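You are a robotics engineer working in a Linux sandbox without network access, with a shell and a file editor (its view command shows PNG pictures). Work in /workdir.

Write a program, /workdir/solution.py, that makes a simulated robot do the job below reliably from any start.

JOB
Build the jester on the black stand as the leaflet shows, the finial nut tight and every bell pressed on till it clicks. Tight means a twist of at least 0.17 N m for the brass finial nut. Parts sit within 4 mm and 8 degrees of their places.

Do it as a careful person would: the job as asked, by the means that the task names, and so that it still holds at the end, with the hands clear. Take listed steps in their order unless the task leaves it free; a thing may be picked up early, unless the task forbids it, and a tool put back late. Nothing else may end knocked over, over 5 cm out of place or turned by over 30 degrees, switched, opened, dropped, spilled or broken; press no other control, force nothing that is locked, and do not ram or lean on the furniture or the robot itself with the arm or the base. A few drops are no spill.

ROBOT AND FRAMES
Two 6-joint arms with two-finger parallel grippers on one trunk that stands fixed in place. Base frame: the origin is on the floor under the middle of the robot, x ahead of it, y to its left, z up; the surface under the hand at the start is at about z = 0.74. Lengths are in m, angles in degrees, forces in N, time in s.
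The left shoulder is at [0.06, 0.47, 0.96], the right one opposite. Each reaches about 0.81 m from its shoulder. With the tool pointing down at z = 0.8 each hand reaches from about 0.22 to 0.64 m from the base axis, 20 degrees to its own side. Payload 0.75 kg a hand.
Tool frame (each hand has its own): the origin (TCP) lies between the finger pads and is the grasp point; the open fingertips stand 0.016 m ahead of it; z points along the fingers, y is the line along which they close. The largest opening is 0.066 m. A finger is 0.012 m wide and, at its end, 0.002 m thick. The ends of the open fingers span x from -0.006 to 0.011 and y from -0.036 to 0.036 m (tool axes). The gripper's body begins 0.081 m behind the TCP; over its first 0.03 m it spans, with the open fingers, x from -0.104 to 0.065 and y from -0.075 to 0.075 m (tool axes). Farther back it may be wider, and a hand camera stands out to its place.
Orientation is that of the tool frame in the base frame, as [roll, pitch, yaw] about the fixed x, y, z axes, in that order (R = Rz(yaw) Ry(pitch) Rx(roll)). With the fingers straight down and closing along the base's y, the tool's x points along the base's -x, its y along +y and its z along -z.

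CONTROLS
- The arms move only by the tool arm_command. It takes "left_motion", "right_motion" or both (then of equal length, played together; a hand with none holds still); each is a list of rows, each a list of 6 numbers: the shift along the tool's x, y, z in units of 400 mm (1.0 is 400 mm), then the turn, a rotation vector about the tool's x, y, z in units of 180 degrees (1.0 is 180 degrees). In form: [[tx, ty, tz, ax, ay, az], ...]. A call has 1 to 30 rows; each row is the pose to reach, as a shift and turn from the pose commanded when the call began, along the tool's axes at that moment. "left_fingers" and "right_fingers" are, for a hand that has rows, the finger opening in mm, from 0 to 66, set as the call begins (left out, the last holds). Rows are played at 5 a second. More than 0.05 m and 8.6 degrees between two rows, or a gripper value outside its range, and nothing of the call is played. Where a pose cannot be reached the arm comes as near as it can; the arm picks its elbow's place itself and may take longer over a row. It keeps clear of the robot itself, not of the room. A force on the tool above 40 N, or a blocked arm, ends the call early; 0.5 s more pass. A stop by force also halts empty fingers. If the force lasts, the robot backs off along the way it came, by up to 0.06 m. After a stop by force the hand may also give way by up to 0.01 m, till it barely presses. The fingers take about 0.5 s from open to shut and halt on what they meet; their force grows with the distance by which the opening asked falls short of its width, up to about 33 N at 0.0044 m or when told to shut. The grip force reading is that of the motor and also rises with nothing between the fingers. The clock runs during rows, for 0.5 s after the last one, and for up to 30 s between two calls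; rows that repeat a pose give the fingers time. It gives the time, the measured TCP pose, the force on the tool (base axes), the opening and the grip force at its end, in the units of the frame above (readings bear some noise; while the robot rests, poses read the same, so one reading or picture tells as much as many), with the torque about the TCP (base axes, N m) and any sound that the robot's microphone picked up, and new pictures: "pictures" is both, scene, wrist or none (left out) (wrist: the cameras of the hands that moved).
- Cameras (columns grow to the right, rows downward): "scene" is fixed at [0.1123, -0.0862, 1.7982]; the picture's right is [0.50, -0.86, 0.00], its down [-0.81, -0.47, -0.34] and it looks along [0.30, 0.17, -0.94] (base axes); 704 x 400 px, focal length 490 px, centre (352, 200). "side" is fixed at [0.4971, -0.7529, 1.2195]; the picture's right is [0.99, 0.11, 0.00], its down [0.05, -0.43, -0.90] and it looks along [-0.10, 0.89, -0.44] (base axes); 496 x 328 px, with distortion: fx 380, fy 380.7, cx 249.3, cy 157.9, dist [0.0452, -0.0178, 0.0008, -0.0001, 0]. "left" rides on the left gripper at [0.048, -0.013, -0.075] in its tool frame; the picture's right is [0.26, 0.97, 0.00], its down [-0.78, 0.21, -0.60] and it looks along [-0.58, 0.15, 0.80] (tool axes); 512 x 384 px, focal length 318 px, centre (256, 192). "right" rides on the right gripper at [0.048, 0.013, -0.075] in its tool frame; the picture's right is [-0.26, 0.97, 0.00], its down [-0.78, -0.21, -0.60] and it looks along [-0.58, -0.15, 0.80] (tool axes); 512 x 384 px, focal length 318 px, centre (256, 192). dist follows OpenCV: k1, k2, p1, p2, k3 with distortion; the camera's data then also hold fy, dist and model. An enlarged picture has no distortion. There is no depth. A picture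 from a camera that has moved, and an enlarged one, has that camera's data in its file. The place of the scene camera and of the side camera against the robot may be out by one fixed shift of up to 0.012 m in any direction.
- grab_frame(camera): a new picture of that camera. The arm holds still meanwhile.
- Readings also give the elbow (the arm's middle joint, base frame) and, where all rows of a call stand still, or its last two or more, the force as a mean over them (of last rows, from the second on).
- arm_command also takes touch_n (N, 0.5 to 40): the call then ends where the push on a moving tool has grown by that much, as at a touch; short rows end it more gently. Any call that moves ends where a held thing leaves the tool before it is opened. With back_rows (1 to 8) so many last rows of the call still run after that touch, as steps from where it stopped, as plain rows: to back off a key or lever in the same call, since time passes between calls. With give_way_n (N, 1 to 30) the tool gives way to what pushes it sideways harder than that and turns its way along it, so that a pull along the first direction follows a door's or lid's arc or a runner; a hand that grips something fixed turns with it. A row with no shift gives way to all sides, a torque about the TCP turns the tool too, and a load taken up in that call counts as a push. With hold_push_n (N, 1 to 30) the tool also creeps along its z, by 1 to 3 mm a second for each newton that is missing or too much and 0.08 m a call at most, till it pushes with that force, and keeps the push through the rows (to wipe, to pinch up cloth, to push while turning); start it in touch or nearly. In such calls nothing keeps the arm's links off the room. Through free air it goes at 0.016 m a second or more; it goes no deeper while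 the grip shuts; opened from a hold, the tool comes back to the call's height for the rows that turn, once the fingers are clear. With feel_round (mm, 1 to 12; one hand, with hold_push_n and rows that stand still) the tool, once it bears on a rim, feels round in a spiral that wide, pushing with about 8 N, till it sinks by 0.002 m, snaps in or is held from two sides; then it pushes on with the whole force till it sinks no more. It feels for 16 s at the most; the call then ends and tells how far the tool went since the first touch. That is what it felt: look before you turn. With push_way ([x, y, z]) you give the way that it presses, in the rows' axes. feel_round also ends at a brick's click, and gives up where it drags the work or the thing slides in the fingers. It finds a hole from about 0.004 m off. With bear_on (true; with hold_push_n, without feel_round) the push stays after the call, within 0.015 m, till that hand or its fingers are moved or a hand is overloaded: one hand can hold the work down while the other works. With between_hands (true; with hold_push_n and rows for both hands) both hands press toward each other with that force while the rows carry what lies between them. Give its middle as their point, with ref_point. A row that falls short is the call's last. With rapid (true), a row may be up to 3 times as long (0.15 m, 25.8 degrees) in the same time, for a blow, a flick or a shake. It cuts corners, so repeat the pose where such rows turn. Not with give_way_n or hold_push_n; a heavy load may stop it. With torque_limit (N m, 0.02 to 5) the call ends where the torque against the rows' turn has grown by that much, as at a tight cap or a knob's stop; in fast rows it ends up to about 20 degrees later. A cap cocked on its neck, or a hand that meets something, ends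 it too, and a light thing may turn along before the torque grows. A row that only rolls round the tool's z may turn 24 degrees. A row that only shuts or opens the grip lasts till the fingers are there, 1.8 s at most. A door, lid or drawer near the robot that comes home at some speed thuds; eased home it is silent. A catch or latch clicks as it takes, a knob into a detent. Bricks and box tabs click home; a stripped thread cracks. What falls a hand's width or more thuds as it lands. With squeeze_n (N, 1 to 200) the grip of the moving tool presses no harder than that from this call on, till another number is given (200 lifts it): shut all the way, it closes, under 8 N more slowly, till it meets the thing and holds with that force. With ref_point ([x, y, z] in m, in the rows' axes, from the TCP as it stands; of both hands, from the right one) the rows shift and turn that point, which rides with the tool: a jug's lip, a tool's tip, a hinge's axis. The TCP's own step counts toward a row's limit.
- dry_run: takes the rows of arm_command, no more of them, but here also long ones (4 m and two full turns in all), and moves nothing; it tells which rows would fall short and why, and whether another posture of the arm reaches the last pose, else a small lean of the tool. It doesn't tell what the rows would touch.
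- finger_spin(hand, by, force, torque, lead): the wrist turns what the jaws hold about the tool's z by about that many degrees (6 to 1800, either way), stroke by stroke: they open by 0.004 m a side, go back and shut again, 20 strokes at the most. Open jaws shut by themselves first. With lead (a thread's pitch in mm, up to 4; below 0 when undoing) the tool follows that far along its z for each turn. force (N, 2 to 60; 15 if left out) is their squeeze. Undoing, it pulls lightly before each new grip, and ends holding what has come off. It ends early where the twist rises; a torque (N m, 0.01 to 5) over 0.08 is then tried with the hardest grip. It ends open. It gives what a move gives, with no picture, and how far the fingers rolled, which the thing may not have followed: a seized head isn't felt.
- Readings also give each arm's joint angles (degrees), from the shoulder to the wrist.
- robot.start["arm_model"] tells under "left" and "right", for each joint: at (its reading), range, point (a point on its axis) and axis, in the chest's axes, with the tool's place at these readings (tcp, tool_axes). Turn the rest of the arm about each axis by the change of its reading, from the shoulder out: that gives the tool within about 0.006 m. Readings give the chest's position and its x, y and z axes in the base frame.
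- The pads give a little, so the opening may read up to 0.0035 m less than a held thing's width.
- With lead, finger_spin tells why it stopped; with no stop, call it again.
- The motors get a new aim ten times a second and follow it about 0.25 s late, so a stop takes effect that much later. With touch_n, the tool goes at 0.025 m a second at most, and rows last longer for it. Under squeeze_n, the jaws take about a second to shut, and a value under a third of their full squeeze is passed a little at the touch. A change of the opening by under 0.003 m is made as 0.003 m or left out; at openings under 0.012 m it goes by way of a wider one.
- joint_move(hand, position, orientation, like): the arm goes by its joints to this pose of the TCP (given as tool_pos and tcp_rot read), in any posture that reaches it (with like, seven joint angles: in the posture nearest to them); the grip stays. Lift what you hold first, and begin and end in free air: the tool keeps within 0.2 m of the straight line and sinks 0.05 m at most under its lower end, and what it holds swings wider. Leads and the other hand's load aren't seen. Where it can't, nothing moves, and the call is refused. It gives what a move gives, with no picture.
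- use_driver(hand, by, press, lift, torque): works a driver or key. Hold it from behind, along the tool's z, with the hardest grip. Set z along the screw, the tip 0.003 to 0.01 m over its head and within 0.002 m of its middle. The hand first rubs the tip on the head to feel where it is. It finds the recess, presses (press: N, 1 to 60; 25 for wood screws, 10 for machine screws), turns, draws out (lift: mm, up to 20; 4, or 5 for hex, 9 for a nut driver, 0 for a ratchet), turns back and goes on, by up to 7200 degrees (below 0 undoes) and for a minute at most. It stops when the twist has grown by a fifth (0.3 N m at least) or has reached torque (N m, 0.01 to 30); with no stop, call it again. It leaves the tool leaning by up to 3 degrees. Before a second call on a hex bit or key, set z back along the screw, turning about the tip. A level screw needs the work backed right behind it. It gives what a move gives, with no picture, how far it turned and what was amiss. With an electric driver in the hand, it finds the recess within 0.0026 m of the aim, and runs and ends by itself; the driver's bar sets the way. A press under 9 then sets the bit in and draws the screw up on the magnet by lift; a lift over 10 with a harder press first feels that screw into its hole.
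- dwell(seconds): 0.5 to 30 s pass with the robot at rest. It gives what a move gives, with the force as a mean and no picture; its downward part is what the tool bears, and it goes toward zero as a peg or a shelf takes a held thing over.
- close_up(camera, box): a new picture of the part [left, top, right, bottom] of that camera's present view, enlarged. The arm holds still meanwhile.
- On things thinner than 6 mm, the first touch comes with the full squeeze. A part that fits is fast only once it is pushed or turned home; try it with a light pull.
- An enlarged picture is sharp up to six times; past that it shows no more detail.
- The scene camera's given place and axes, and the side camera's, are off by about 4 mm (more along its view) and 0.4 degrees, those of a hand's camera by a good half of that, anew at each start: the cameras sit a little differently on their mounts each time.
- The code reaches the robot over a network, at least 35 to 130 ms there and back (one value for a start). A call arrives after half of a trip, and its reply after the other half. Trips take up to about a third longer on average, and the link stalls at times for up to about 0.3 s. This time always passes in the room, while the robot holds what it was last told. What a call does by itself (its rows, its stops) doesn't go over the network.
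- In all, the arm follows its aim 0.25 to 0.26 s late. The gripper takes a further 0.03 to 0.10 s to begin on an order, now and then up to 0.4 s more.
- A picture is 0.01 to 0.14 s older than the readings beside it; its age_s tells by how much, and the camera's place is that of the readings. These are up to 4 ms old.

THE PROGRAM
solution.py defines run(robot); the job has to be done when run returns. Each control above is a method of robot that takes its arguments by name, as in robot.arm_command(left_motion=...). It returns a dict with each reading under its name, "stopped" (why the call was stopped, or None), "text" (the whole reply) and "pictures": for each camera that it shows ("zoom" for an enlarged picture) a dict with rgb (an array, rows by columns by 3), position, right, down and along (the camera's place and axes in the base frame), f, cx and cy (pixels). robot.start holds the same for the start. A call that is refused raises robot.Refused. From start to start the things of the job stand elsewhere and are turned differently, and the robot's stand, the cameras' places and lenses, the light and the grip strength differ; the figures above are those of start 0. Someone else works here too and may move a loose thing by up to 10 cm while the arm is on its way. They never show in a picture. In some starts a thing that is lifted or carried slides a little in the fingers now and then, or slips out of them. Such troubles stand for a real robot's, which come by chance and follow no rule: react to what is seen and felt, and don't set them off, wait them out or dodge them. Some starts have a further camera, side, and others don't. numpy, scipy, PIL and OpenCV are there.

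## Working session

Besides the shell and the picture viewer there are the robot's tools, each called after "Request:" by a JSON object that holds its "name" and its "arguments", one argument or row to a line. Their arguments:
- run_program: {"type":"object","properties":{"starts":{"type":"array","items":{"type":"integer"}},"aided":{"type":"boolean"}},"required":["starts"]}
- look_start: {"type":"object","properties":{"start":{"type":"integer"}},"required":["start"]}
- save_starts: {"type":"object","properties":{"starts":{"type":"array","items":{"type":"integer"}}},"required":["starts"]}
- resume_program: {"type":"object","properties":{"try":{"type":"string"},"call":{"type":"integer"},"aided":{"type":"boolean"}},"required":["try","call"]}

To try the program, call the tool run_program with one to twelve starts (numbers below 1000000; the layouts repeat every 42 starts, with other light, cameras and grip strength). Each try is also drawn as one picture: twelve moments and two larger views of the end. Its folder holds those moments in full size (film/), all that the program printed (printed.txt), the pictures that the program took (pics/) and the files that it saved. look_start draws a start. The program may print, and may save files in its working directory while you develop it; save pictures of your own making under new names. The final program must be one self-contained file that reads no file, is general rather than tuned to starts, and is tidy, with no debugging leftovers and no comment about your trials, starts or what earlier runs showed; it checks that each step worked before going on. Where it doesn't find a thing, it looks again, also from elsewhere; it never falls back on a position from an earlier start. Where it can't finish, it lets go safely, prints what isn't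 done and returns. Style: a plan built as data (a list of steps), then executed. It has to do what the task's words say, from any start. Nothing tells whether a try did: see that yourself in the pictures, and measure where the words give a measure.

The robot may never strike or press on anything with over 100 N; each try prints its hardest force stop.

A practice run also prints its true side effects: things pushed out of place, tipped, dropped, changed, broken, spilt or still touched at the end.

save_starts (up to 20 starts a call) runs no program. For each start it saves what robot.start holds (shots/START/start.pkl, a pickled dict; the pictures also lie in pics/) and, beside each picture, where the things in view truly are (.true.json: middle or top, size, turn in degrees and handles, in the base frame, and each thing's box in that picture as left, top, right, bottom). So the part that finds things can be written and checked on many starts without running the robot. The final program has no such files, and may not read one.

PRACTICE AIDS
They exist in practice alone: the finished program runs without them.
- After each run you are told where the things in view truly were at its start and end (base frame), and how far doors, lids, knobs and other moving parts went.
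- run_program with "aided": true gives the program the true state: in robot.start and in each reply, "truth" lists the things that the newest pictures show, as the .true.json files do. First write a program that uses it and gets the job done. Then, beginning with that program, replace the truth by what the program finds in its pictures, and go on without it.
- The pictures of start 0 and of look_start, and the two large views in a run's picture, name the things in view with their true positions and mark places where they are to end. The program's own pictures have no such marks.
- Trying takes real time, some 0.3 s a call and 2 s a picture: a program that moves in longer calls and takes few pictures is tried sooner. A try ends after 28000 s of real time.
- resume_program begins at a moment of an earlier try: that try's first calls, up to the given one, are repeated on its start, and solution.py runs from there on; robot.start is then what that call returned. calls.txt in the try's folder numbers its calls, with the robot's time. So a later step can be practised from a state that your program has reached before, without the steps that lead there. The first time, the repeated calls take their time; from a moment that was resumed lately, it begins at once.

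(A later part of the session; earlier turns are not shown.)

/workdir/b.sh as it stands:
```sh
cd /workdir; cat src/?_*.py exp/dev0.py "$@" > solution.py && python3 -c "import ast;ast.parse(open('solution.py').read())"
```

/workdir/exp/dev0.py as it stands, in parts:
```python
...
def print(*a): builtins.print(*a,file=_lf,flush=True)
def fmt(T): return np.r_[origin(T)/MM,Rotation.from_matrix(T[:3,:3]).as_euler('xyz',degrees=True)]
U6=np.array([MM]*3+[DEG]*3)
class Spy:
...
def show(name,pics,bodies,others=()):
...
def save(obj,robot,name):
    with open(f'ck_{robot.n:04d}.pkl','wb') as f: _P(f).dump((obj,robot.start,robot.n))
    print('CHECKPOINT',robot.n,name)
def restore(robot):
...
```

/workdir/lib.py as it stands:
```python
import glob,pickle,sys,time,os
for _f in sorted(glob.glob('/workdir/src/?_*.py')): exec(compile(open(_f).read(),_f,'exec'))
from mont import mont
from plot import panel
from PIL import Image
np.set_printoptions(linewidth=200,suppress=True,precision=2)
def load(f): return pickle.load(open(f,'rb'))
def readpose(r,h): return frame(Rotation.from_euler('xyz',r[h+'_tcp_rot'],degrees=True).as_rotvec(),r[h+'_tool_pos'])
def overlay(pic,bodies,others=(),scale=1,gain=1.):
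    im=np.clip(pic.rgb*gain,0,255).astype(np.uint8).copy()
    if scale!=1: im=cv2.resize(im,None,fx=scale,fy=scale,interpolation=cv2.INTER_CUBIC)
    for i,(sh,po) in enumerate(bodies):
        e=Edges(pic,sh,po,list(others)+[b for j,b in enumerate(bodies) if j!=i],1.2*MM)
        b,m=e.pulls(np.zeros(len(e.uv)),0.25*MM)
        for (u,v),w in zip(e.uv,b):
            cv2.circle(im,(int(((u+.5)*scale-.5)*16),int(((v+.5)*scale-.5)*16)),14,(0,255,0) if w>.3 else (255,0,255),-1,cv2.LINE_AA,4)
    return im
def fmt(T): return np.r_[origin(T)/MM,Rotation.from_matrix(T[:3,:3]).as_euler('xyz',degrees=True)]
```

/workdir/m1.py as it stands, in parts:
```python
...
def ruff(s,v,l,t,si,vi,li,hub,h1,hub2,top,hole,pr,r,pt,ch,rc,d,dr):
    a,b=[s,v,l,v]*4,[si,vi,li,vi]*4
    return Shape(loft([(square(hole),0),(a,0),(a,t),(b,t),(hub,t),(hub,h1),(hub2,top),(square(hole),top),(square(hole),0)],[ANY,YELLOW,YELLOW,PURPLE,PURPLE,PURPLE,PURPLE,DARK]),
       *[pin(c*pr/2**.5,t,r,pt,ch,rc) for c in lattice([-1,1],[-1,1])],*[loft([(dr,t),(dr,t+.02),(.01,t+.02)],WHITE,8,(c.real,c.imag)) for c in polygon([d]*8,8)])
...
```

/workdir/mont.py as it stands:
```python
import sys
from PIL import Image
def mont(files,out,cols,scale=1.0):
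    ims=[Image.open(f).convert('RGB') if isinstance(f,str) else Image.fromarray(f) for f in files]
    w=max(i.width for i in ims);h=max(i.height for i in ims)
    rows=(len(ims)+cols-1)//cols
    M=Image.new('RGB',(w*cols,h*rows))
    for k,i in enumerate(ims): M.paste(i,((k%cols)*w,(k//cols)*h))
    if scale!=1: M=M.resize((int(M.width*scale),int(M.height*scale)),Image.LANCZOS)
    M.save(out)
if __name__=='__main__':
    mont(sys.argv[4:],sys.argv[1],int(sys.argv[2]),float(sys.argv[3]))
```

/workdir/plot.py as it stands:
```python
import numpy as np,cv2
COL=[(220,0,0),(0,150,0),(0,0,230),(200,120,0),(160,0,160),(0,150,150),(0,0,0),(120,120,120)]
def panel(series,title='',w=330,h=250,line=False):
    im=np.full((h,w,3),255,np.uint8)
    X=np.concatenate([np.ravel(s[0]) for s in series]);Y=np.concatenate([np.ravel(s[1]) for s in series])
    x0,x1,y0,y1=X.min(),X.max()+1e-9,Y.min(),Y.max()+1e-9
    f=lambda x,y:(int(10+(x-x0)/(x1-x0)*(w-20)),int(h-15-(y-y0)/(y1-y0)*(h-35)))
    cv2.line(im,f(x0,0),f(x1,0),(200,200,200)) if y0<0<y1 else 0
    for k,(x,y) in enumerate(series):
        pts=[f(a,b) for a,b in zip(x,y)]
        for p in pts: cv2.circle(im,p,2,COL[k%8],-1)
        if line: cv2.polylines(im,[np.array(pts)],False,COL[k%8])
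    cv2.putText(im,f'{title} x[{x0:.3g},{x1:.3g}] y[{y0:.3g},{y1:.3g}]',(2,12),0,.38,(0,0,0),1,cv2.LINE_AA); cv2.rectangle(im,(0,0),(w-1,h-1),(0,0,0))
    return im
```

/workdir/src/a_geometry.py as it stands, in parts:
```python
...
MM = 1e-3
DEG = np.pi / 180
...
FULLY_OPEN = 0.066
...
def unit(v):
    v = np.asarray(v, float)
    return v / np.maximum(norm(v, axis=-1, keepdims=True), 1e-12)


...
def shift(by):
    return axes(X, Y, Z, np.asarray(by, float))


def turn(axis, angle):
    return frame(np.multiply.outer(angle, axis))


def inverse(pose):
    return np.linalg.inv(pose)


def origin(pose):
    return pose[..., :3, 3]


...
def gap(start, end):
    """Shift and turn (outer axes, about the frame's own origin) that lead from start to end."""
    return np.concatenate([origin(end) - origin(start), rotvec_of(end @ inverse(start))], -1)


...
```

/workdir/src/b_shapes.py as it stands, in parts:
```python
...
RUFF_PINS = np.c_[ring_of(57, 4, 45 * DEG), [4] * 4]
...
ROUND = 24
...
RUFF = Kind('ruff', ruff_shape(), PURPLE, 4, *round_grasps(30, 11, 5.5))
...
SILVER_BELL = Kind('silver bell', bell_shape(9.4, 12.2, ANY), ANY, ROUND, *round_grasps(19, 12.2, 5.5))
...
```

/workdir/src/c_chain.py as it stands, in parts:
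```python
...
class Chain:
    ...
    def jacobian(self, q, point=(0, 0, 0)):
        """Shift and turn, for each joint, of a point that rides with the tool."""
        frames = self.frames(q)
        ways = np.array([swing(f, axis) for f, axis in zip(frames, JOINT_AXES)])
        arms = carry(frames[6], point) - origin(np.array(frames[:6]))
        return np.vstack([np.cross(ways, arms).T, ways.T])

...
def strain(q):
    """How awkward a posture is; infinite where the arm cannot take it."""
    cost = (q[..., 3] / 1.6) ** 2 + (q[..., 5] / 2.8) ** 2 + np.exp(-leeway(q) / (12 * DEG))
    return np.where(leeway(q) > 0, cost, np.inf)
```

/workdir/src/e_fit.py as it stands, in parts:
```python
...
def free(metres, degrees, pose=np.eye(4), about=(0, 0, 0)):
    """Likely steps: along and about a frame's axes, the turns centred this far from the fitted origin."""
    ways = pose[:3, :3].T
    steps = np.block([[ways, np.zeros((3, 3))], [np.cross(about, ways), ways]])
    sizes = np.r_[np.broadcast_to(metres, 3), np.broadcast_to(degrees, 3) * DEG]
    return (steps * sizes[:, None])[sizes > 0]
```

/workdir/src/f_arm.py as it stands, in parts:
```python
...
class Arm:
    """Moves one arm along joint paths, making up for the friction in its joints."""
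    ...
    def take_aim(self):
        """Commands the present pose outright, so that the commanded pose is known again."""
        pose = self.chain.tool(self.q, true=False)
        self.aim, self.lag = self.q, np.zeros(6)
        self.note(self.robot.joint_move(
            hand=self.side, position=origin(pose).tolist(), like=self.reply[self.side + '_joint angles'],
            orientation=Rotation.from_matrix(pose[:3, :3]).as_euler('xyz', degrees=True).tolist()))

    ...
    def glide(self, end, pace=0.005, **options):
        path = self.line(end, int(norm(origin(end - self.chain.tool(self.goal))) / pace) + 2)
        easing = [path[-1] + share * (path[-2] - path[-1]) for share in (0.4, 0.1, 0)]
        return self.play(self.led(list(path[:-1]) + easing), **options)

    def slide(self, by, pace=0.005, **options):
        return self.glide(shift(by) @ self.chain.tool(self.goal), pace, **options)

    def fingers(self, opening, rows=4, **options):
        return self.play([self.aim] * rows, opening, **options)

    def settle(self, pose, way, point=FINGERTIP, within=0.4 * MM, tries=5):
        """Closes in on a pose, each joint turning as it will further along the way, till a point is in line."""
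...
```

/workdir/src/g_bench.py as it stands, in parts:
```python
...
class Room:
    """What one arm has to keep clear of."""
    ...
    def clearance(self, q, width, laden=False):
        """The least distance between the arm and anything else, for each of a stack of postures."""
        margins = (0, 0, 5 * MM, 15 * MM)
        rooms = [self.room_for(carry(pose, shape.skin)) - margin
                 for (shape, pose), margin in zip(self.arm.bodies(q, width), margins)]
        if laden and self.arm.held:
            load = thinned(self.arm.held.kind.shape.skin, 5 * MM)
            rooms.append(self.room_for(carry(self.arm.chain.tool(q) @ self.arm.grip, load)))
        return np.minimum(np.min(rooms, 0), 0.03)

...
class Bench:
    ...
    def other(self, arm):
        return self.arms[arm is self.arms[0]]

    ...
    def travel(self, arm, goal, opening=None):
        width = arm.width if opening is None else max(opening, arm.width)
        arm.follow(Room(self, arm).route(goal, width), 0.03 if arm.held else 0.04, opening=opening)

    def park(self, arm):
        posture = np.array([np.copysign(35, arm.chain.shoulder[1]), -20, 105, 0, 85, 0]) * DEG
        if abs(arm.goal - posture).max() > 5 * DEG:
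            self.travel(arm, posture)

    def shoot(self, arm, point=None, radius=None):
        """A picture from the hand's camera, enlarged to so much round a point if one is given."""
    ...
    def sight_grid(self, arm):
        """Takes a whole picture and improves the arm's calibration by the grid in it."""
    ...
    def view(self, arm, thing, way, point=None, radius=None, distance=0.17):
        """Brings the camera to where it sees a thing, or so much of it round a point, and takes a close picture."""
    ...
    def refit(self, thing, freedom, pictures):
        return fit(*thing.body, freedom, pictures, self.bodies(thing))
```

View /workdir/v/a.png

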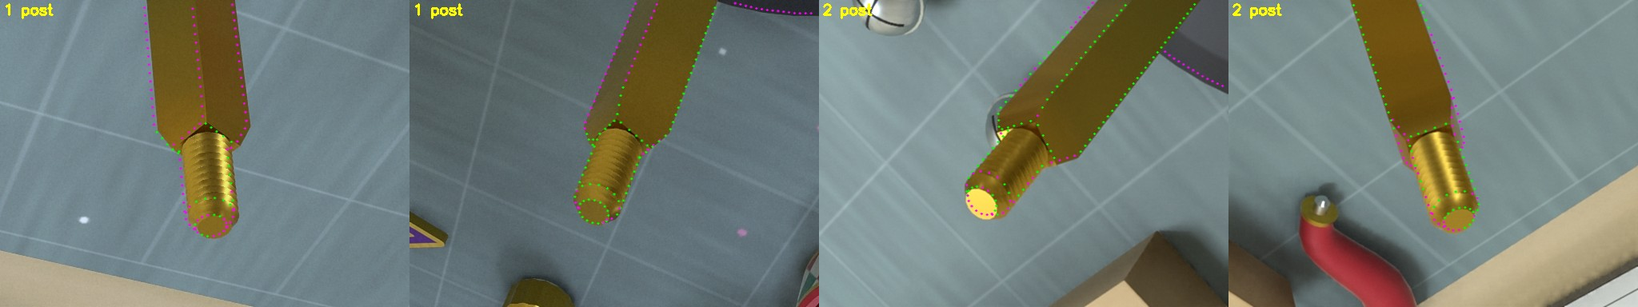

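```bash
cd /workdir && cat > src/i_handling.py <<'E'


# ---------------------------------------------------------------- choosing grasps

def spread_for(width):
    return min(width + 12 * MM, FULLY_OPEN)


def backed(pose, distance):
    return pose @ shift(-np.multiply.outer(distance, Z))


def alike(kind, pose):
    """All the poses in which the kind of thing looks and fits the same."""
    return pose @ turn(Z, np.arange(kind.symmetry) * 2 * np.pi / kind.symmetry)


class Holds:
    """How well an arm can hold a thing by each grasp, at any of some poses and lifted from there."""

    def __init__(self, bench, arm, thing, poses, rise, grasps=None):
        self.arm, self.rise, self.room = arm, rise, Room(bench, arm, [thing])
        self.poses = np.reshape(poses, (-1, 4, 4))
        self.grasps = thing.kind.grasps if grasps is None else grasps
        self.widths = thing.kind.widths if grasps is None else [arm.width]
        tools = self.poses[:, None] @ self.grasps
        steep = tools[..., 2, 2] < -0.45
        self.strains = np.full(steep.shape, np.inf)
        if steep.any():
            self.strains[steep] = sum(strain(arm.chain.joints(shift(up * Z) @ tools[steep])) for up in (0, rise)) / 2
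        self.costs = self.strains.min(0)
        self.cramps = {}

    def pose(self, k):
        return self.poses[self.strains[:, k].argmin()]

    def cramp(self, k):
        """The cost of the nearness of other things to the hand; infinite if it would touch them."""
        if k not in self.cramps:
            tool, joints = self.pose(k) @ self.grasps[k], self.arm.chain.joints
            lifts = shift(np.linspace(0, self.rise, int(self.rise / 0.015) + 2)[:, None] * Z) @ tool
            free_by = self.room.clearance(joints(backed(tool, np.array([0, 0.012, 0.03]))), spread_for(self.widths[k]))
            if free_by.min() > 0.8 * MM:
                free_by = np.r_[free_by, self.room.clearance(joints(lifts), self.widths[k])]
            self.cramps[k] = np.inf if free_by.min() < 0.8 * MM else 2.5 * MM / free_by.min()
        return self.cramps[k]


def best_grasp(costs, *holds, patience=250):
    """The cost and number of the grasp that suits all the holds best."""
    costs = costs + sum(hold.costs for hold in holds)
    best = np.inf, None
    for k in np.argsort(costs)[:patience]:
        cost = costs[k]
        if cost + 0.3 >= best[0]:
            break
        for hold in holds:
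            cost = cost + hold.cramp(k) if cost < best[0] else np.inf
        best = min(best, (cost, k), key=lambda option: option[0])
    return best
E
python3 - <<'E'
s=open('/workdir/src/g_bench.py').read()
s=s.replace("margins = (0, 0, 5 * MM, 15 * MM)","margins = (0, 0, 8 * MM, 18 * MM)")
open('/workdir/src/g_bench.py','w').write(s)
E
cat > exp/h0.py <<'E'
def rep(a,tag='',ref=None):
    r=a.reply; g=a.chain.tool(a.goal) if ref is None else ref
    print(f'{a.robot.n} {tag} goal z %.1f'%(g[2,3]/MM),'off',gap(g,a.pose)/U6,'F',a.force,'w %.1f'%(a.width/MM),'aim-q',(a.aim-a.q)/DEG)
def pick(B,a,t,k):
    g,w=t.kind.grasps[k],t.kind.widths[k]
    B.travel(a,a.chain.joints(backed(t.pose@g,.05)),FULLY_OPEN); B.sight_grid(a); p=B.shoot(a,t.middle,t.kind.shape.radius+.008)
    f=B.refit(t,free([2*MM,2*MM,0],[0,0,0 if t.kind.symmetry==ROUND else 3]),[p]); print('pick',t.kind.name,f.share,gap(t.pose,f.pose)/U6,fmt(g)); t.pose=f.pose; show('pick',[p],[t.body])
    T=t.pose@g; a.glide(backed(T,.03),opening=spread_for(w)); print(a.settle(backed(T,.02),T[:3,2],within=.7*MM)/MM); a.glide(T); rep(a,'down')
    a.fingers(0); rep(a,'shut'); a.held,a.grip=t,inverse(a.pose)@t.pose; a.slide(.03*Z); rep(a,'up')
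    inhand(B,a)
def inhand(B,a):
    t=a.held; p=B.shoot(a,t.middle,min(t.kind.shape.radius+.004,.04)); p.slack=.05*MM; t.pose=a.pose@a.grip
    f=B.refit(t,free(1*MM,[2,2,0 if t.kind.symmetry==ROUND else 2],t.pose,t.middle-origin(t.pose)),[p]); print('inhand %.2f'%f.share,gap(t.pose,f.pose)/U6,np.sqrt(np.diag(f.covariance))/U6); t.pose=f.pose; a.grip=inverse(a.pose)@t.pose; show('inhand',[p],[t.body])
def find(B,k): return [t for t in B.things if t.kind is k and not t.built][0]
E
cat > exp/e9.py <<'E'
RESUME='010_start3/ck_0051'
def run(robot):
    robot=Spy(robot); B=restore(robot); L,R=B.arms; S=B.things[0]; t=find(B,RUFF); a=L
    t0=time.time(); H=Holds(B,a,t,alike(RUFF,S.pose@shift(.038*Z)),.13); c,k=best_grasp(RUFF.costs,H,Holds(B,a,t,t.pose,.03)); print(c,k,time.time()-t0,H.cramp(k)); seat=H.pose(k)
    pick(B,a,t,k)
    B.travel(a,a.chain.joints(shift(.135*Z)@seat@inverse(a.grip))); n=len(a.sightings); p=B.sight_grid(a); show('hover',[p],[t.body,S.body]); print('grid',len(a.sightings)-n); inhand(B,a)
    a.fingers(None,1); save((B,seat,k),robot,'hover')
    print(a.settle(shift(.120*Z)@seat@inverse(a.grip),-Z,origin(a.grip))/MM); rep(a,'settled')
    for d in (4,4,4,4,4,10,20,30,30,8,4,4):
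        a.slide(-d*MM*Z,.003); rep(a,'%.1f'%((t.pose-seat)[2,3]/MM))
    inhand(B,a); a.slide(6*MM*Z); a.fingers(.042); a.held=None; t.pose=seat; t.built=True; rep(a,'open'); a.glide(backed(a.chain.tool(a.goal),.05))
    p=B.view(a,t,[.2,-.2,-1],distance=.24); f=B.refit(t,free(MM,1.5),[p]); print(f.share,gap(seat,f.pose)/U6); t.pose=f.pose; show('seated',[p],[t.body,S.body]); a.fingers(None,1); save(B,robot,'ruff')
E
sh b.sh exp/h0.py exp/e9.py
```

```text
(no output)
```

Request:
{"name": "resume_program", "arguments": {
  "try": "010_start3",
  "call": 51,
  "aided": true
}}

```text
start 3: the program ran to its end; ended at 196 s after 35 calls; force stops 0; side effects: none; picture: runs/011_start3/film.png
truly, at the start (base frame, m): black jester stand middle [0.419, 0.081, 0.827], turned -22.0 degrees; purple ruff middle [0.537, 0.295, 0.757], turned -126.0 degrees; yellow frill middle [0.35, 0.488, 0.755], turned -148.0 degrees; masked jester head middle [0.328, 0.31, 0.777], turned -19.0 degrees; harlequin crown middle [0.322, 0.225, 0.76], turned 176.0 degrees; red horn middle [0.513, -0.301, 0.752], turned -119.0 degrees; green horn middle [0.59, -0.295, 0.752], turned -52.0 degrees; red horn middle [0.586, -0.026, 0.756], turned -145.0 degrees; green horn middle [0.589, -0.097, 0.756], turned 23.0 degrees; brass finial nut middle [0.426, 0.295, 0.762], turned 96.0 degrees; silver bell middle [0.378, -0.035, 0.76], turned -79.0 degrees; gold bell middle [0.438, -0.259, 0.759], turned 37.0 degrees; silver bell middle [0.424, -0.034, 0.76], turned -8.0 degrees; gold bell middle [0.34, -0.336, 0.748], turned 0.0 degrees; silver bell middle [0.324, -0.088, 0.76], turned 106.0 degrees; gold bell middle [0.297, 0.039, 0.759], turned -172.0 degrees
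truly, at the end (base frame, m): black jester stand middle [0.419, 0.081, 0.827], turned -22.0 degrees; purple ruff middle [0.418, 0.081, 0.795], turned -112.0 degrees; yellow frill middle [0.35, 0.488, 0.755], turned -148.0 degrees; masked jester head middle [0.328, 0.31, 0.777], turned -19.0 degrees; harlequin crown middle [0.322, 0.225, 0.76], turned 176.0 degrees; red horn middle [0.513, -0.301, 0.752], turned -119.0 degrees; green horn middle [0.59, -0.295, 0.752], turned -52.0 degrees; red horn middle [0.586, -0.026, 0.756], turned -145.0 degrees; green horn middle [0.589, -0.097, 0.756], turned 23.0 degrees; brass finial nut middle [0.426, 0.295, 0.762], turned 96.0 degrees; silver bell middle [0.378, -0.035, 0.76], turned -79.0 degrees; gold bell middle [0.438, -0.259, 0.759], turned 37.0 degrees; silver bell middle [0.424, -0.034, 0.76], turned -8.0 degrees; gold bell middle [0.34, -0.336, 0.748], turned 0.0 degrees; silver bell middle [0.324, -0.088, 0.76], turned 106.0 degrees; gold bell middle [0.297, 0.039, 0.759], turned -172.0 degrees
```

```bash
cd /workdir; cat > last.sh <<'E'
d=$(ls -d /workdir/runs/*/ | tail -1); echo $d; cd $d; cat log.txt; rm -f /workdir/v/a.png; [ -n "$1" ] && python3 /workdir/mont.py /workdir/v/a.png $1 ${2:-0.7} x*.jpg; true
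E
sh last.sh 3
```

```text
/workdir/runs/011_start3/
2.4620712472714654 71 7.167307376861572 0.5227258996238217
pick ruff 0.3178708194049515 [ 0.48 -0.61  0.    0.    0.    0.35] [  -1.71   -2.95   23.51 -180.     30.   -120.  ]
[-0.12 -0.14  0.42]
57 down goal z 772.5 off [-0.34  0.88 -0.16  0.23  0.12  0.14] F [-7.7  2.   2.4] w 41.9 aim-q [-0.18 -0.09 -0.77 -0.68 -0.25  0.5 ]
58 shut goal z 772.5 off [ 0.36  0.38 -0.37  0.15  0.08  0.04] F [-8.1  1.   2.3] w 28.5 aim-q [-0.17 -0.24 -0.56 -0.58 -0.34  0.35]
59 up goal z 802.5 off [-0.97 -0.58 -2.28  0.1   0.44 -0.24] F [-0.3  0.2 -5.3] w 28.5 aim-q [-0.1  -2.71 -0.49 -0.09 -0.14  0.01]
inhand 0.31 [ 0.67 -0.25  0.06 -0.28 -0.23  0.05] [0.08 0.08 0.09 0.11 0.11 0.08]
grid 1
inhand 0.35 [-0.03 -0.01  0.01 -0.02  0.07  0.02] [0.08 0.07 0.09 0.11 0.11 0.08]
CHECKPOINT 64 hover
[-0.04  0.2  -0.2 ]
66 settled goal z 929.8 off [-0.03  0.2  -0.19 -0.01  0.06  0.24] F [ 1.  -1.5  3. ] w 28.5 aim-q [ 0.25 -0.24  0.12 -0.53 -0.46  0.67]
67 115.6 goal z 925.8 off [-0.02 -0.31 -0.39 -0.15 -0.09 -0.35] F [ 0.5 -0.6  3.4] w 28.5 aim-q [ 0.17 -0.26  0.02 -0.03 -0.21 -0.19]
68 112.7 goal z 921.8 off [-0.11  0.06  0.7  -0.14 -0.09 -0.35] F [-0.2 -1.7  2.6] w 28.5 aim-q [ 0.15 -0.12  0.03 -0.03 -0.36 -0.21]
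69 107.9 goal z 917.8 off [ 0.08 -0.   -0.1  -0.15 -0.08 -0.25] F [ 1.5 -1.1  3. ] w 28.5 aim-q [ 0.16 -0.21  0.   -0.09 -0.24 -0.08]
70 104.1 goal z 913.8 off [ 0.18 -0.24  0.09 -0.14 -0.09 -0.35] F [ 0.5 -2.3  3.9] w 28.5 aim-q [ 0.15 -0.24  0.09 -0.   -0.31 -0.24]
71 100.2 goal z 909.8 off [ 0.28  0.12  0.19 -0.22 -0.15 -0.36] F [ 0.8 -1.7  4.3] w 28.5 aim-q [ 0.1  -0.16 -0.05  0.08 -0.15 -0.37]
72 90.5 goal z 899.8 off [ 0.47  0.21  0.47 -0.14 -0.09 -0.26] F [ 0.1 -0.9  3.1] w 28.5 aim-q [ 0.1  -0.18  0.08 -0.03 -0.35 -0.19]
73 71.1 goal z 879.8 off [ 0.47  0.41  1.04 -0.21 -0.16 -0.27] F [ 0.5 -2.1  4.1] w 28.5 aim-q [ 0.08 -0.07 -0.01  0.07 -0.28 -0.31]
74 40.8 goal z 849.8 off [ 0.67  0.23  0.77 -0.25 -0.09 -0.22] F [ 0.8 -2.2  3.8] w 28.5 aim-q [ 0.06 -0.15  0.05  0.28 -0.29 -0.47]
75 11.6 goal z 819.8 off [ 0.65 -0.07  1.59 -0.17 -0.03  0.07] F [-0.7  0.5  4.7] w 28.5 aim-q [ 0.16 -0.09  0.18 -0.25 -0.54  0.36]
76 3.2 goal z 811.8 off [ 0.65  0.26  1.26 -0.    0.09  0.07] F [ 1.8 -0.5  3.7] w 28.5 aim-q [ 0.14 -0.14  0.28 -0.4  -0.79  0.48]
77 0.1 goal z 807.8 off [ 0.87  0.15  2.15 -0.07  0.02 -0.03] F [-2.2  1.5  6.5] w 28.5 aim-q [ 0.11 -0.04  0.28 -0.21 -0.8   0.19]
78 0.2 goal z 803.8 off [ 1.58 -0.21  6.16 -0.3  -0.17 -0.12] F [-4.6  4.7 13.7] w 28.5 aim-q [ 0.05  0.42  0.29 -0.02 -1.   -0.11]
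inhand 0.32 [-0.04  0.1   0.04  0.21  0.05  0.25] [0.09 0.07 0.09 0.11 0.11 0.08]
81 open goal z 809.8 off [ 0.36 -0.74  0.76 -0.13  0.09 -0.07] F [ 0.2  0.  -0.3] w 42.2 aim-q [-0.21 -2.41 -0.51  0.71 -0.01 -0.7 ]
0.37389244575024805 [ 0.1   0.17  0.23 -0.15 -0.05  0.17]
CHECKPOINT 86 ruff
```

```bash
cd /workdir && cat >> exp/h0.py <<'E'
LOG=[]
_note=Arm.note
def note(s,r):
    _note(s,r)
    return r
_play=Arm.play
def play(s,*a,**k):
    try: return _play(s,*a,**k)
    finally: LOG.append((s.side,s.aim,s.q,s.chain.jacobian(s.q).T@np.r_[s.force,s.reply[s.side+'_torque']],s.forward,s.goal)); pickle.dump(LOG,open('LOG.pkl','wb'))
Arm.play=play
E
cat > exp/e10.py <<'E'
RESUME='011_start3/ck_0086'
def run(robot):
    robot=Spy(robot); B=restore(robot); L,R=B.arms; S,ruff=B.things[:2]
    for i,off in enumerate((0,1.5,2.5)):
        t=find(B,SILVER_BELL); t0=time.time(); O=[]
        for a in B.arms:
            H=Holds(B,a,t,alike(t.kind,ruff.pose@shift(RUFF_PINS[i]*MM)),.02); O.append((*best_grasp(t.kind.costs,H,Holds(B,a,t,t.pose,.03)),H,a)); print(a.side,O[-1][:2],time.time()-t0)
        c,k,H,a=min(O,key=lambda o:o[0]); seat=H.pose(k); B.park(B.other(a))
        pick(B,a,t,k)
        B.travel(a,a.chain.joints(shift(.02*Z)@seat@inverse(a.grip))); n=len(a.sightings); p=B.sight_grid(a); show('hover',[p],[t.body,ruff.body]); print('grid',len(a.sightings)-n); inhand(B,a)
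        print(a.settle(shift(.006*Z+off*MM*X)@seat@inverse(a.grip),-Z,origin(a.grip))/MM); rep(a,'settled')
        for d in (3,3,2,2,2,2,3,3,3,3,3,3):
            try: w=a.slide(-d*MM*Z,.002)
            except Setback as e: print(e); a.take_aim(); break
            rep(a,str(origin(t.pose-seat)/MM))
            if 'click' in w: print(w); break
        inhand(B,a); a.glide(shift(1*MM*Z)@a.pose); rep(a,'relax'); a.fingers(.032); a.held=None; t.pose=seat; t.built=True; rep(a,'open'); a.glide(backed(a.chain.tool(a.goal),.05))
        p=B.view(a,t,unit((S.middle-t.middle)*[1,1,0])-Z*.7,distance=.17,radius=.03); f=B.refit(t,free(MM,[3,3,0]),[p]); print(f.share,gap(seat,f.pose)/U6); t.pose=f.pose; show('seated',[p],[t.body,ruff.body]); a.fingers(None,1); save(B,robot,'bell')
E
sh b.sh exp/h0.py exp/e10.py
```

```text
(no output)
```

Request:
{"name": "resume_program", "arguments": {
  "try": "011_start3",
  "call": 86
}}

```text
start 3: the program ran to its end; ended at 460 s after 125 calls; force stops 0; side effects: none; picture: runs/012_start3/film.png
truly, at the start (base frame, m): black jester stand middle [0.419, 0.081, 0.827], turned -22.0 degrees; purple ruff middle [0.537, 0.295, 0.757], turned -126.0 degrees; yellow frill middle [0.35, 0.488, 0.755], turned -148.0 degrees; masked jester head middle [0.328, 0.31, 0.777], turned -19.0 degrees; harlequin crown middle [0.322, 0.225, 0.76], turned 176.0 degrees; red horn middle [0.513, -0.301, 0.752], turned -119.0 degrees; green horn middle [0.59, -0.295, 0.752], turned -52.0 degrees; red horn middle [0.586, -0.026, 0.756], turned -145.0 degrees; green horn middle [0.589, -0.097, 0.756], turned 23.0 degrees; brass finial nut middle [0.426, 0.295, 0.762], turned 96.0 degrees; silver bell middle [0.378,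 -0.035, 0.76], turned -79.0 degrees; gold bell middle [0.438, -0.259, 0.759], turned 37.0 degrees; silver bell middle [0.424, -0.034, 0.76], turned -8.0 degrees; gold bell middle [0.34, -0.336, 0.748], turned 0.0 degrees; silver bell middle [0.324, -0.088, 0.76], turned 106.0 degrees; gold bell middle [0.297, 0.039, 0.759], turned -172.0 degrees
truly, at the end (base frame, m): black jester stand middle [0.419, 0.081, 0.827], turned -23.0 degrees; purple ruff middle [0.419, 0.08, 0.795], turned -113.0 degrees; yellow frill middle [0.35, 0.488, 0.755], turned -148.0 degrees; masked jester head middle [0.328, 0.31, 0.777], turned -19.0 degrees; harlequin crown middle [0.322, 0.225, 0.76], turned 176.0 degrees; red horn middle [0.513, -0.301, 0.752], turned -119.0 degrees; green horn middle [0.59, -0.296, 0.752], turned -52.0 degrees; red horn middle [0.586, -0.026, 0.756], turned -145.0 degrees; green horn middle [0.589, -0.097, 0.756], turned 23.0 degrees; brass finial nut middle [0.426, 0.295, 0.762], turned 96.0 degrees; silver bell middle [0.502, 0.019, 0.759], turned -171.0 degrees; gold bell middle [0.438, -0.259, 0.759], turned 37.0 degrees; silver bell middle [0.505, 0.041, 0.759], turned -82.0 degrees; gold bell middle [0.34, -0.336, 0.748], turned 0.0 degrees; silver bell middle [0.41, 0.12, 0.801], turned 36.0 degrees; gold bell middle [0.297, 0.039, 0.759], turned -172.0 degrees
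```

```bash
cd /workdir; sh last.sh 5 0.7 | cut -c1-175; tail -2 runs/011_start3/calls.txt
```

```text
/workdir/runs/012_start3/
left (np.float64(3.8626507981483202), np.int64(242)) 3.699009418487549
right (np.float64(1.6094762827584883), np.int64(144)) 5.563494443893433
pick silver bell 0.8022884792102216 [-0.54 -0.58  0.    0.    0.    0.  ] [ -0.35   0.35  23.1  180.    15.   -45.  ]
[9.   1.81 7.04]
97 down goal z 772.1 off [ 4.91 -1.27  2.24 -0.87 -1.54  1.01] F [-6.6 -7.8  2.7] w 31.0 aim-q [-0.28 -0.38  1.13  3.95 -1.56 -2.03]
98 shut goal z 772.1 off [ 5.2  -0.31  2.22 -0.52 -1.55  0.93] F [-5.6 -6.6  3.2] w 17.3 aim-q [-0.25 -0.41  1.13  3.66 -1.24 -1.9 ]
99 up goal z 802.1 off [ 4.97 -6.61 -4.27 -2.58 -1.51  0.51] F [-0.1 -1.6 -5.7] w 17.3 aim-q [-0.34 -3.07  1.18  3.48 -0.82 -1.36]
inhand 0.24 [ 1.41 -0.69  0.08 -1.18  0.29 -0.01] [0.52 0.45 0.48 1.22 1.36 0.05]
grid 1
inhand 0.70 [ 2.56 -0.97  0.78  1.87  0.67  0.01] [0.21 0.2  0.28 0.55 0.52 0.03]
[10.97  7.69 10.24]
108 settled goal z 821.7 off [ 9.93  7.28 10.29  0.98 -2.4   0.33] F [4.  6.1 1.7] w 17.3 aim-q [-0.72 -2.9   5.17  2.3  -2.96  0.61]
109 [10.56  6.16 10.68] goal z 818.7 off [ 9.52  5.81  7.72  0.83 -2.41  0.06] F [3.3 3.2 0.4] w 17.3 aim-q [-0.76 -2.89  4.39  2.82 -2.62  0.31]
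110 [11.18  6.25  9.83] goal z 815.7 off [10.16  5.79  9.87  1.1  -2.37 -0.11] F [-3.7 -5.3  0.3] w 17.3 aim-q [-0.66 -2.66  4.31  2.64 -2.59  0.25]
111 [11.17  6.25  9.82] goal z 813.7 off [10.15  5.79 11.85  1.1  -2.36 -0.21] F [-6.  -7.1  0.7] w 17.3 aim-q [-0.67 -2.53  4.46  2.66 -2.87  0.16]
112 [11.87  7.12 10.06] goal z 811.7 off [10.77  6.56 14.09  1.34 -2.54 -0.22] F [-3.4 -3.8  1.2] w 17.3 aim-q [-0.67 -2.4   4.56  2.67 -2.81  0.13]
113 [12.25  7.57  9.99] goal z 809.7 off [11.09  6.94 16.02  1.51 -2.67 -0.14] F [-2.  -1.6  2.2] w 17.3 aim-q [-0.66 -2.19  4.47  2.64 -2.72  0.22]
114 [12.21  7.75  8.28] goal z 807.7 off [11.08  7.16 16.3   1.43 -2.61 -0.13] F [-4.1 -4.8  1.6] w 17.3 aim-q [-0.68 -2.34  4.85  2.64 -3.04  0.24]
115 [13.23  8.26  8.44] goal z 804.7 off [12.03  7.51 19.46  1.81 -2.77 -0.24] F [2.6 3.3 3.5] w 17.3 aim-q [-0.6  -1.95  4.62  2.55 -2.8   0.19]
116 [13.38  7.62  3.81] goal z 801.7 off [12.22  6.94 17.83  1.64 -2.66 -0.25] F [2.7 3.8 2.5] w 17.3 aim-q [-0.56 -2.13  4.7   2.55 -2.9   0.23]
117 [13.05  7.21  0.6 ] goal z 798.7 off [11.92  6.57 17.61  1.56 -2.6  -0.26] F [-2.2 -1.9  3. ] w 17.3 aim-q [-0.56 -2.03  4.49  2.56 -2.89  0.2 ]
118 [13.93  7.66 -1.18] goal z 795.8 off [12.74  6.95 18.83  1.73 -2.72 -0.29] F [-4.1 -5.2  3.3] w 17.3 aim-q [-0.52 -1.98  4.59  2.56 -2.83  0.21]
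119 [14.16  7.98 -1.67] goal z 792.8 off [12.95  7.24 21.34  1.81 -2.78 -0.29] F [-7.2 -8.9  5. ] w 17.3 aim-q [-0.53 -1.79  4.67  2.56 -3.    0.21]
120 [13.92  7.59 -6.97] goal z 789.8 off [12.76  6.87 19.03  1.78 -2.65 -0.39] F [-1.3 -1.8  3.6] w 17.3 aim-q [-0.5  -1.88  4.44  2.5  -2.79  0.12]
inhand 0.84 [-0.14 -0.22  0.18  0.08  0.92  0.03] [0.32 0.21 0.26 0.54 0.78 0.03]
122 relax goal z 809.7 off [ 5.84  0.26 13.87 -0.45 -0.77 -0.36] F [-11.5 -14.    0.3] w 17.3 aim-q [-0.6  -2.55  4.6   2.2  -2.96  0.44]
123 open goal z 809.7 off [ 6.83  0.32 15.67 -0.4  -1.05 -0.33] F [ -7.2 -10.1   1.6] w 32.3 aim-q [-0.58 -2.45  4.69  2.37 -2.95  0.47]
0.34653037714760526 [ 0.62  1.1   0.42  3.32 -1.28 -0.03]
CHECKPOINT 128 bell
left (np.float64(6.780009193951454), np.int64(14)) 3.5040972232818604
right (inf, None) 4.956937313079834
pick silver bell 0.6556928539852245 [-0.77 -0.43  0.    0.    0.   -0.  ] [ -7.12   0.    21.83 180.    52.5  180.  ]
[ 0.37 -0.67 -0.22]
138 down goal z 770.8 off [-1.28  0.6  -1.39 -0.19  0.68  0.33] F [-5.  10.2  4.6] w 31.0 aim-q [ 0.22 -0.42 -0.5   0.43 -0.22 -0.13]
139 shut goal z 770.8 off [-1.08  0.6  -1.49 -0.25  0.69  0.35] F [-3.  5.  5.] w 17.6 aim-q [ 0.19 -0.44 -0.49  0.41 -0.18 -0.06]
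140 up goal z 800.8 off [-1.64  0.76 -3.77 -0.09  0.59  0.28] F [  4.3 -10.3  -6.5] w 17.6 aim-q [-0.13 -2.89  0.06  0.09  0.29  0.22]
inhand 0.79 [ 0.07  0.26  0.24 -0.23  0.18  0.  ] [0.35 0.1  0.1  0.37 0.46 0.  ]
grid 1
inhand 0.77 [ 0.05  0.11 -0.07 -0.03 -0.15  0.  ] [0.13 0.36 0.1  0.47 0.38 0.  ]
[-0.41  0.01 -0.78]
150 settled goal z 817.0 off [-0.41  0.04 -0.8  -0.08  0.06  0.13] F [-10.2   3.8   2.9] w 17.6 aim-q [ 0.22 -0.49 -0.45 -0.54 -0.19  0.26]
151 [ 1.27 -0.13  3.31] goal z 814.0 off [-0.21 -0.06  0.29 -0.17  0.09  0.13] F [-10.8   3.9   4.3] w 17.6 aim-q [ 0.2  -0.43 -0.53 -0.37 -0.21  0.22]
152 [ 2.34 -1.09  3.04] goal z 811.0 off [ 0.78 -0.97  3.   -0.36 -0.16  0.03] F [-5.6  2.2  4.1] w 17.6 aim-q [ 0.23 -0.31 -0.23 -0.36 -0.37  0.27]
153 [ 2.09 -1.25  2.55] goal z 809.0 off [ 0.57 -1.06  4.48 -0.51  0.02  0.16] F [-10.7   4.2   5.6] w 17.6 aim-q [ 0.2  -0.14 -0.36 -0.17 -0.46  0.39]
154 [ 2.87 -1.92  1.97] goal z 807.0 off [ 1.37 -1.66  5.87 -0.7   0.09  0.26] F [-11.1   5.8   7.7] w 17.6 aim-q [ 0.18 -0.16 -0.13 -0.02 -0.6   0.55]
155 [ 2.92 -2.07  1.78] goal z 805.0 off [ 1.36 -1.76  7.66 -0.86 -0.1   0.18] F [-6.7  2.1  6.8] w 17.6 aim-q [ 0.17  0.07 -0.26  0.07 -0.63  0.35]
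156 [ 3.12 -2.51  1.59] goal z 803.0 off [ 1.56 -2.16  9.46 -0.98 -0.12  0.16] F [-9.3  5.   9.3] w 17.6 aim-q [ 0.18  0.21 -0.2   0.11 -0.75  0.44]
157 [ 3.23 -3.19  1.01] goal z 800.0 off [ 1.65 -2.76 11.85 -1.2  -0.16  0.22] F [-10.8   5.2  12.1] w 17.6 aim-q [ 0.2   0.45 -0.29  0.3  -0.81  0.44]
158 [ 3.56 -3.67  0.53] goal z 797.0 off [ 1.94 -3.15 14.34 -1.44 -0.25  0.25] F [-10.9   6.4  13.8] w 17.6 aim-q [ 0.18  0.71 -0.38  0.49 -0.87  0.37]
159 [ 4.04 -4.44 -0.25] goal z 794.0 off [ 2.43 -3.85 16.53 -1.63 -0.18  0.35] F [-13.1   6.6  17.2] w 17.6 aim-q [ 0.19  0.83 -0.27  0.64 -1.01  0.57]
160 [ 2.56 -8.13 -3.51] goal z 791.0 off [ 1.   -7.49 16.24 -1.82 -0.11  0.15] F [-11.1   2.   13.6] w 17.6 aim-q [ 0.57  0.61  0.    0.88 -1.    0.62]
161 [ 1.32 -9.13 -5.91] goal z 788.0 off [-0.21 -8.5  16.84 -1.81 -0.1  -0.05] F [-10.2   1.9  14.6] w 17.3 aim-q [ 0.72  0.72 -0.08  0.85 -1.05  0.62]
162 [ 1.7  -9.7  -6.19] goal z 785.0 off [ 0.18 -9.   19.53 -2.   -0.03  0.05] F [-13.4   3.4  17.5] w 17.3 aim-q [ 0.71  0.94 -0.07  0.99 -1.21  0.81]
inhand 0.30 [-0.61  0.27  0.45  1.35 -0.87  0.04] [0.28 0.75 0.1  0.8  0.82 0.03]
164 relax goal z 805.9 off [ 0.47 -1.05  1.13 -0.16  0.25  0.39] F [ 3.3 -1.2 -4.2] w 17.3 aim-q [-0.14 -2.53 -0.32 -0.31  0.26  0.12]
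165 open goal z 805.9 off [ 0.57 -1.05  1.33 -0.16  0.25  0.49] F [ 3.  -1.3  0.5] w 32.3 aim-q [-0.14 -2.47 -0.4  -0.26  0.34  0.15]
0.2774541899322674 [-0.4  -1.67  1.12 -0.47  1.62 -0.01]
CHECKPOINT 171 bell
left (np.float64(1.5017930797652452), np.int64(204)) 0.7286689281463623
right (inf, None) 3.686615228652954
pick silver bell 0.840414077007025 [ 0.25  0.39  0.    0.    0.   -0.  ] [ -0.48  -0.13  23.1  180.    15.    15.  ]
[-0.5   0.26 -0.36]
182 down goal z 772.1 off [ 0.4   0.62  0.28  0.22 -0.32 -0.23] F [-5.  12.6  2.4] w 31.0 aim-q [ 0.27 -0.56 -0.43 -0.26 -0.58  0.23]
183 shut goal z 772.1 off [ 0.72  0.13 -0.31 -0.01 -0.13 -0.29] F [-6.  11.1  2.9] w 17.3 aim-q [ 0.16 -0.66 -0.36  0.11 -0.4  -0.08]
184 up goal z 802.1 off [-3.16  0.97 -4.14  0.52  0.54 -0.25] F [ 3.6 -6.7 -4.6] w 17.3 aim-q [-0.04 -3.09 -0.39 -0.28 -0.12  0.04]
inhand 0.78 [ 0.49  0.09  0.46 -0.2   0.24  0.  ] [0.19 0.21 0.29 0.47 0.5  0.01]
grid 1
inhand 0.81 [-0.09  0.15  0.25 -0.08 -0.28  0.  ] [0.2  0.19 0.25 0.51 0.49 0.01]
[ 0.2  -0.21  0.82]
191 settled goal z 818.9 off [ 0.22 -0.19  0.82 -0.03  0.04  0.39] F [ 1.7 -1.6  3.3] w 17.3 aim-q [ 0.31 -0.22  0.07 -0.53 -0.32  0.76]
192 [ 3.04 -0.79  4.63] goal z 815.9 off [ 0.51 -0.72  1.64 -0.19 -0.08  0.39] F [ 1.2 -1.8  4.6] w 17.3 aim-q [ 0.33 -0.1   0.12 -0.55 -0.29  1.04]
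193 [ 3.56 -0.83  3.14] goal z 812.9 off [ 1.01 -0.73  3.14 -0.27 -0.15  0.39] F [0.6 0.2 5.2] w 17.3 aim-q [ 0.28  0.06  0.17 -0.51 -0.41  0.97]
194 [ 3.83 -0.92  2.84] goal z 810.9 off [ 1.21 -0.82  4.85 -0.28 -0.3  -0.18] F [-1.3  0.3  6.9] w 17.3 aim-q [ 0.25  0.27  0.19 -0.42 -0.54  0.29]
195 [ 4.33 -0.72  2.34] goal z 808.9 off [ 1.71 -0.62  6.34 -0.27 -0.3  -0.18] F [-0.5  1.3 10.7] w 17.3 aim-q [ 0.19  0.41  0.29 -0.41 -0.79  0.23]
196 [ 4.57 -1.15  1.65] goal z 806.9 off [ 1.9  -1.04  7.66 -0.3  -0.43 -0.16] F [-2.8  3.2 12.1] w 17.3 aim-q [ 0.25  0.55  0.33 -0.58 -0.85  0.43]
197 [ 5.66 -1.88  0.68] goal z 804.8 off [ 2.89 -1.64  8.69 -0.61 -0.68 -0.05] F [-1.9  1.3 12.1] w 17.3 aim-q [ 0.21  0.67  0.29 -0.48 -0.52  0.4 ]
198 [ 6.94 -3.41 -0.59] goal z 801.8 off [ 4.08 -3.06 10.43 -0.93 -0.92  0.05] F [-1.1  1.2 12.9] w 17.3 aim-q [ 0.22  0.76  0.44 -0.42 -0.37  0.47]
199 [ 8.02 -4.99 -2.75] goal z 798.8 off [ 5.07 -4.46 11.27 -1.37 -1.16  0.02] F [ 2.2 -2.  12.3] w 17.0 aim-q [ 0.19  0.8   0.46 -0.08  0.04  0.17]
200 [ 8.25 -5.12 -2.95] goal z 795.8 off [ 5.27 -4.56 14.07 -1.45 -1.22  0.02] F [-0.5 -1.  14.9] w 17.0 aim-q [ 0.18  1.15  0.48 -0.07 -0.23  0.16]
201 [ 9.23 -6.44 -3.51] goal z 792.8 off [ 6.16 -5.77 16.51 -1.77 -1.47  0.13] F [-0.2  0.3 17.5] w 17.3 aim-q [ 0.2   1.39  0.54 -0.01 -0.13  0.24]
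202 [10.64 -7.8  -4.37] goal z 789.8 off [ 7.45 -6.97 18.66 -2.16 -1.78  0.23] F [-0.4 -2.3 17.4] w 17.3 aim-q [0.18 1.59 0.58 0.11 0.13 0.23]
203 [11.36 -8.88 -5.55] goal z 786.8 off [ 8.15 -7.97 20.47 -2.37 -1.83  0.3 ] F [ 0.5 -2.1 18. ] w 17.3 aim-q [0.17 1.71 0.74 0.29 0.02 0.17]
inhand 0.31 [ 0.25 -1.09  1.24 -1.61 -0.45 -0.02] [0.48 0.45 0.39 1.21 1.3  0.07]
205 relax goal z 808.4 off [ 0.58 -1.13  1.25 -0.19 -0.18 -0.25] F [ 4.4 -5.1 -3.7] w 17.3 aim-q [ 0.32 -2.28 -0.2  -0.33 -0.21  0.2 ]
206 open goal z 808.4 off [ 0.38 -0.73  1.24 -0.11 -0.12 -0.25] F [-3.3  2.9 -0.6] w 32.3 aim-q [ 0.3  -2.26 -0.22 -0.36 -0.31  0.21]
0.28397798891529197 [ 0.12  0.01  0.01 -2.89  1.33 -0.01]
CHECKPOINT 211 bell
85 194.6 s close_up
86 195.5 s arm_command
```

```bash
cd /workdir; cat > t1.py <<'E'
exec(open('lib.py').read())
L=load('runs/012_start3/LOG.pkl')
for l in L[:14]: print(l[0],l[1]/DEG,(l[1]-l[2])/DEG)
l=[x for x in L if x[0]=='left']; e=np.array([x[1]-x[2] for x in l]); t=np.array([x[3] for x in l])
for j in range(6):
    p=np.polyfit(e[:,j],t[:,j],1); print(j,p,np.std(np.polyval(p,e[:,j])-t[:,j]),-p[1]/p[0]/DEG)
E
python3 t1.py
```

```text
left [ 35.24 -21.69 105.14   0.2   85.18   0.52] [ 0.14 -1.42  0.25  0.35 -0.1   0.21]
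right [54.18 36.03 84.42 -2.69 46.03 -2.2 ] [-0.28 -0.44  0.98  3.32 -1.2  -1.45]
right [54.23 38.74 83.64 -2.27 44.1  -1.8 ] [-0.4  -0.47  0.99  3.7  -1.2  -1.33]
right [54.23 40.21 83.   -2.26 43.27 -2.2 ] [-0.28 -0.43  1.02  3.96 -1.29 -2.06]
right [53.97 40.05 83.3  -1.96 42.97 -2.5 ] [-0.24 -0.57  1.21  3.87 -1.51 -2.18]
right [53.88 39.91 83.6  -1.66 42.67 -2.8 ] [-0.21 -0.52  1.2   3.9  -1.46 -1.91]
right [53.87 39.88 83.9  -1.36 42.37 -3.1 ] [-0.25 -0.57  1.25  4.06 -1.48 -2.05]
right [53.84 39.84 84.2  -1.06 42.13 -3.4 ] [-0.26 -0.35  1.44  3.93 -1.38 -2.15]
right [53.84 42.95 83.02 -0.75 40.58 -3.71] [-0.28 -0.38  1.13  3.95 -1.56 -2.03]
right [53.84 42.95 83.02 -0.75 40.58 -3.71] [-0.25 -0.41  1.13  3.66 -1.24 -1.9 ]
right [53.87 37.65 82.62 -2.7  45.8  -1.72] [-0.34 -3.07  1.18  3.48 -0.82 -1.36]
right [53.13 56.42 43.41 -4.66 66.72  0.48] [-0.69 -1.8   3.46  2.47 -2.16  0.34]
right [54.   58.62 40.95 -6.64 65.79  1.66] [-0.74 -2.41  5.09  2.33 -3.23  0.55]
right [53.7  58.32 41.25 -6.34 65.49  1.87] [-0.68 -2.33  4.64  2.48 -2.79  0.56]
0 [-168.91    0.1 ] 1.0641172177296283 0.03414916793076913
1 [-125.9   -2.7] 1.609717781684494 -1.2276806594784597
2 [-321.41   -0.94] 1.2052714436328515 -0.16723390670070853
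3 [-39.97  -0.18] 0.2434345966529472 -0.2626276175129204
4 [-182.61   -0.06] 1.189410457033558 -0.019899835943148744
5 [-0.88 -0.  ] 0.04603224799171568 -0.32026919845195495
```

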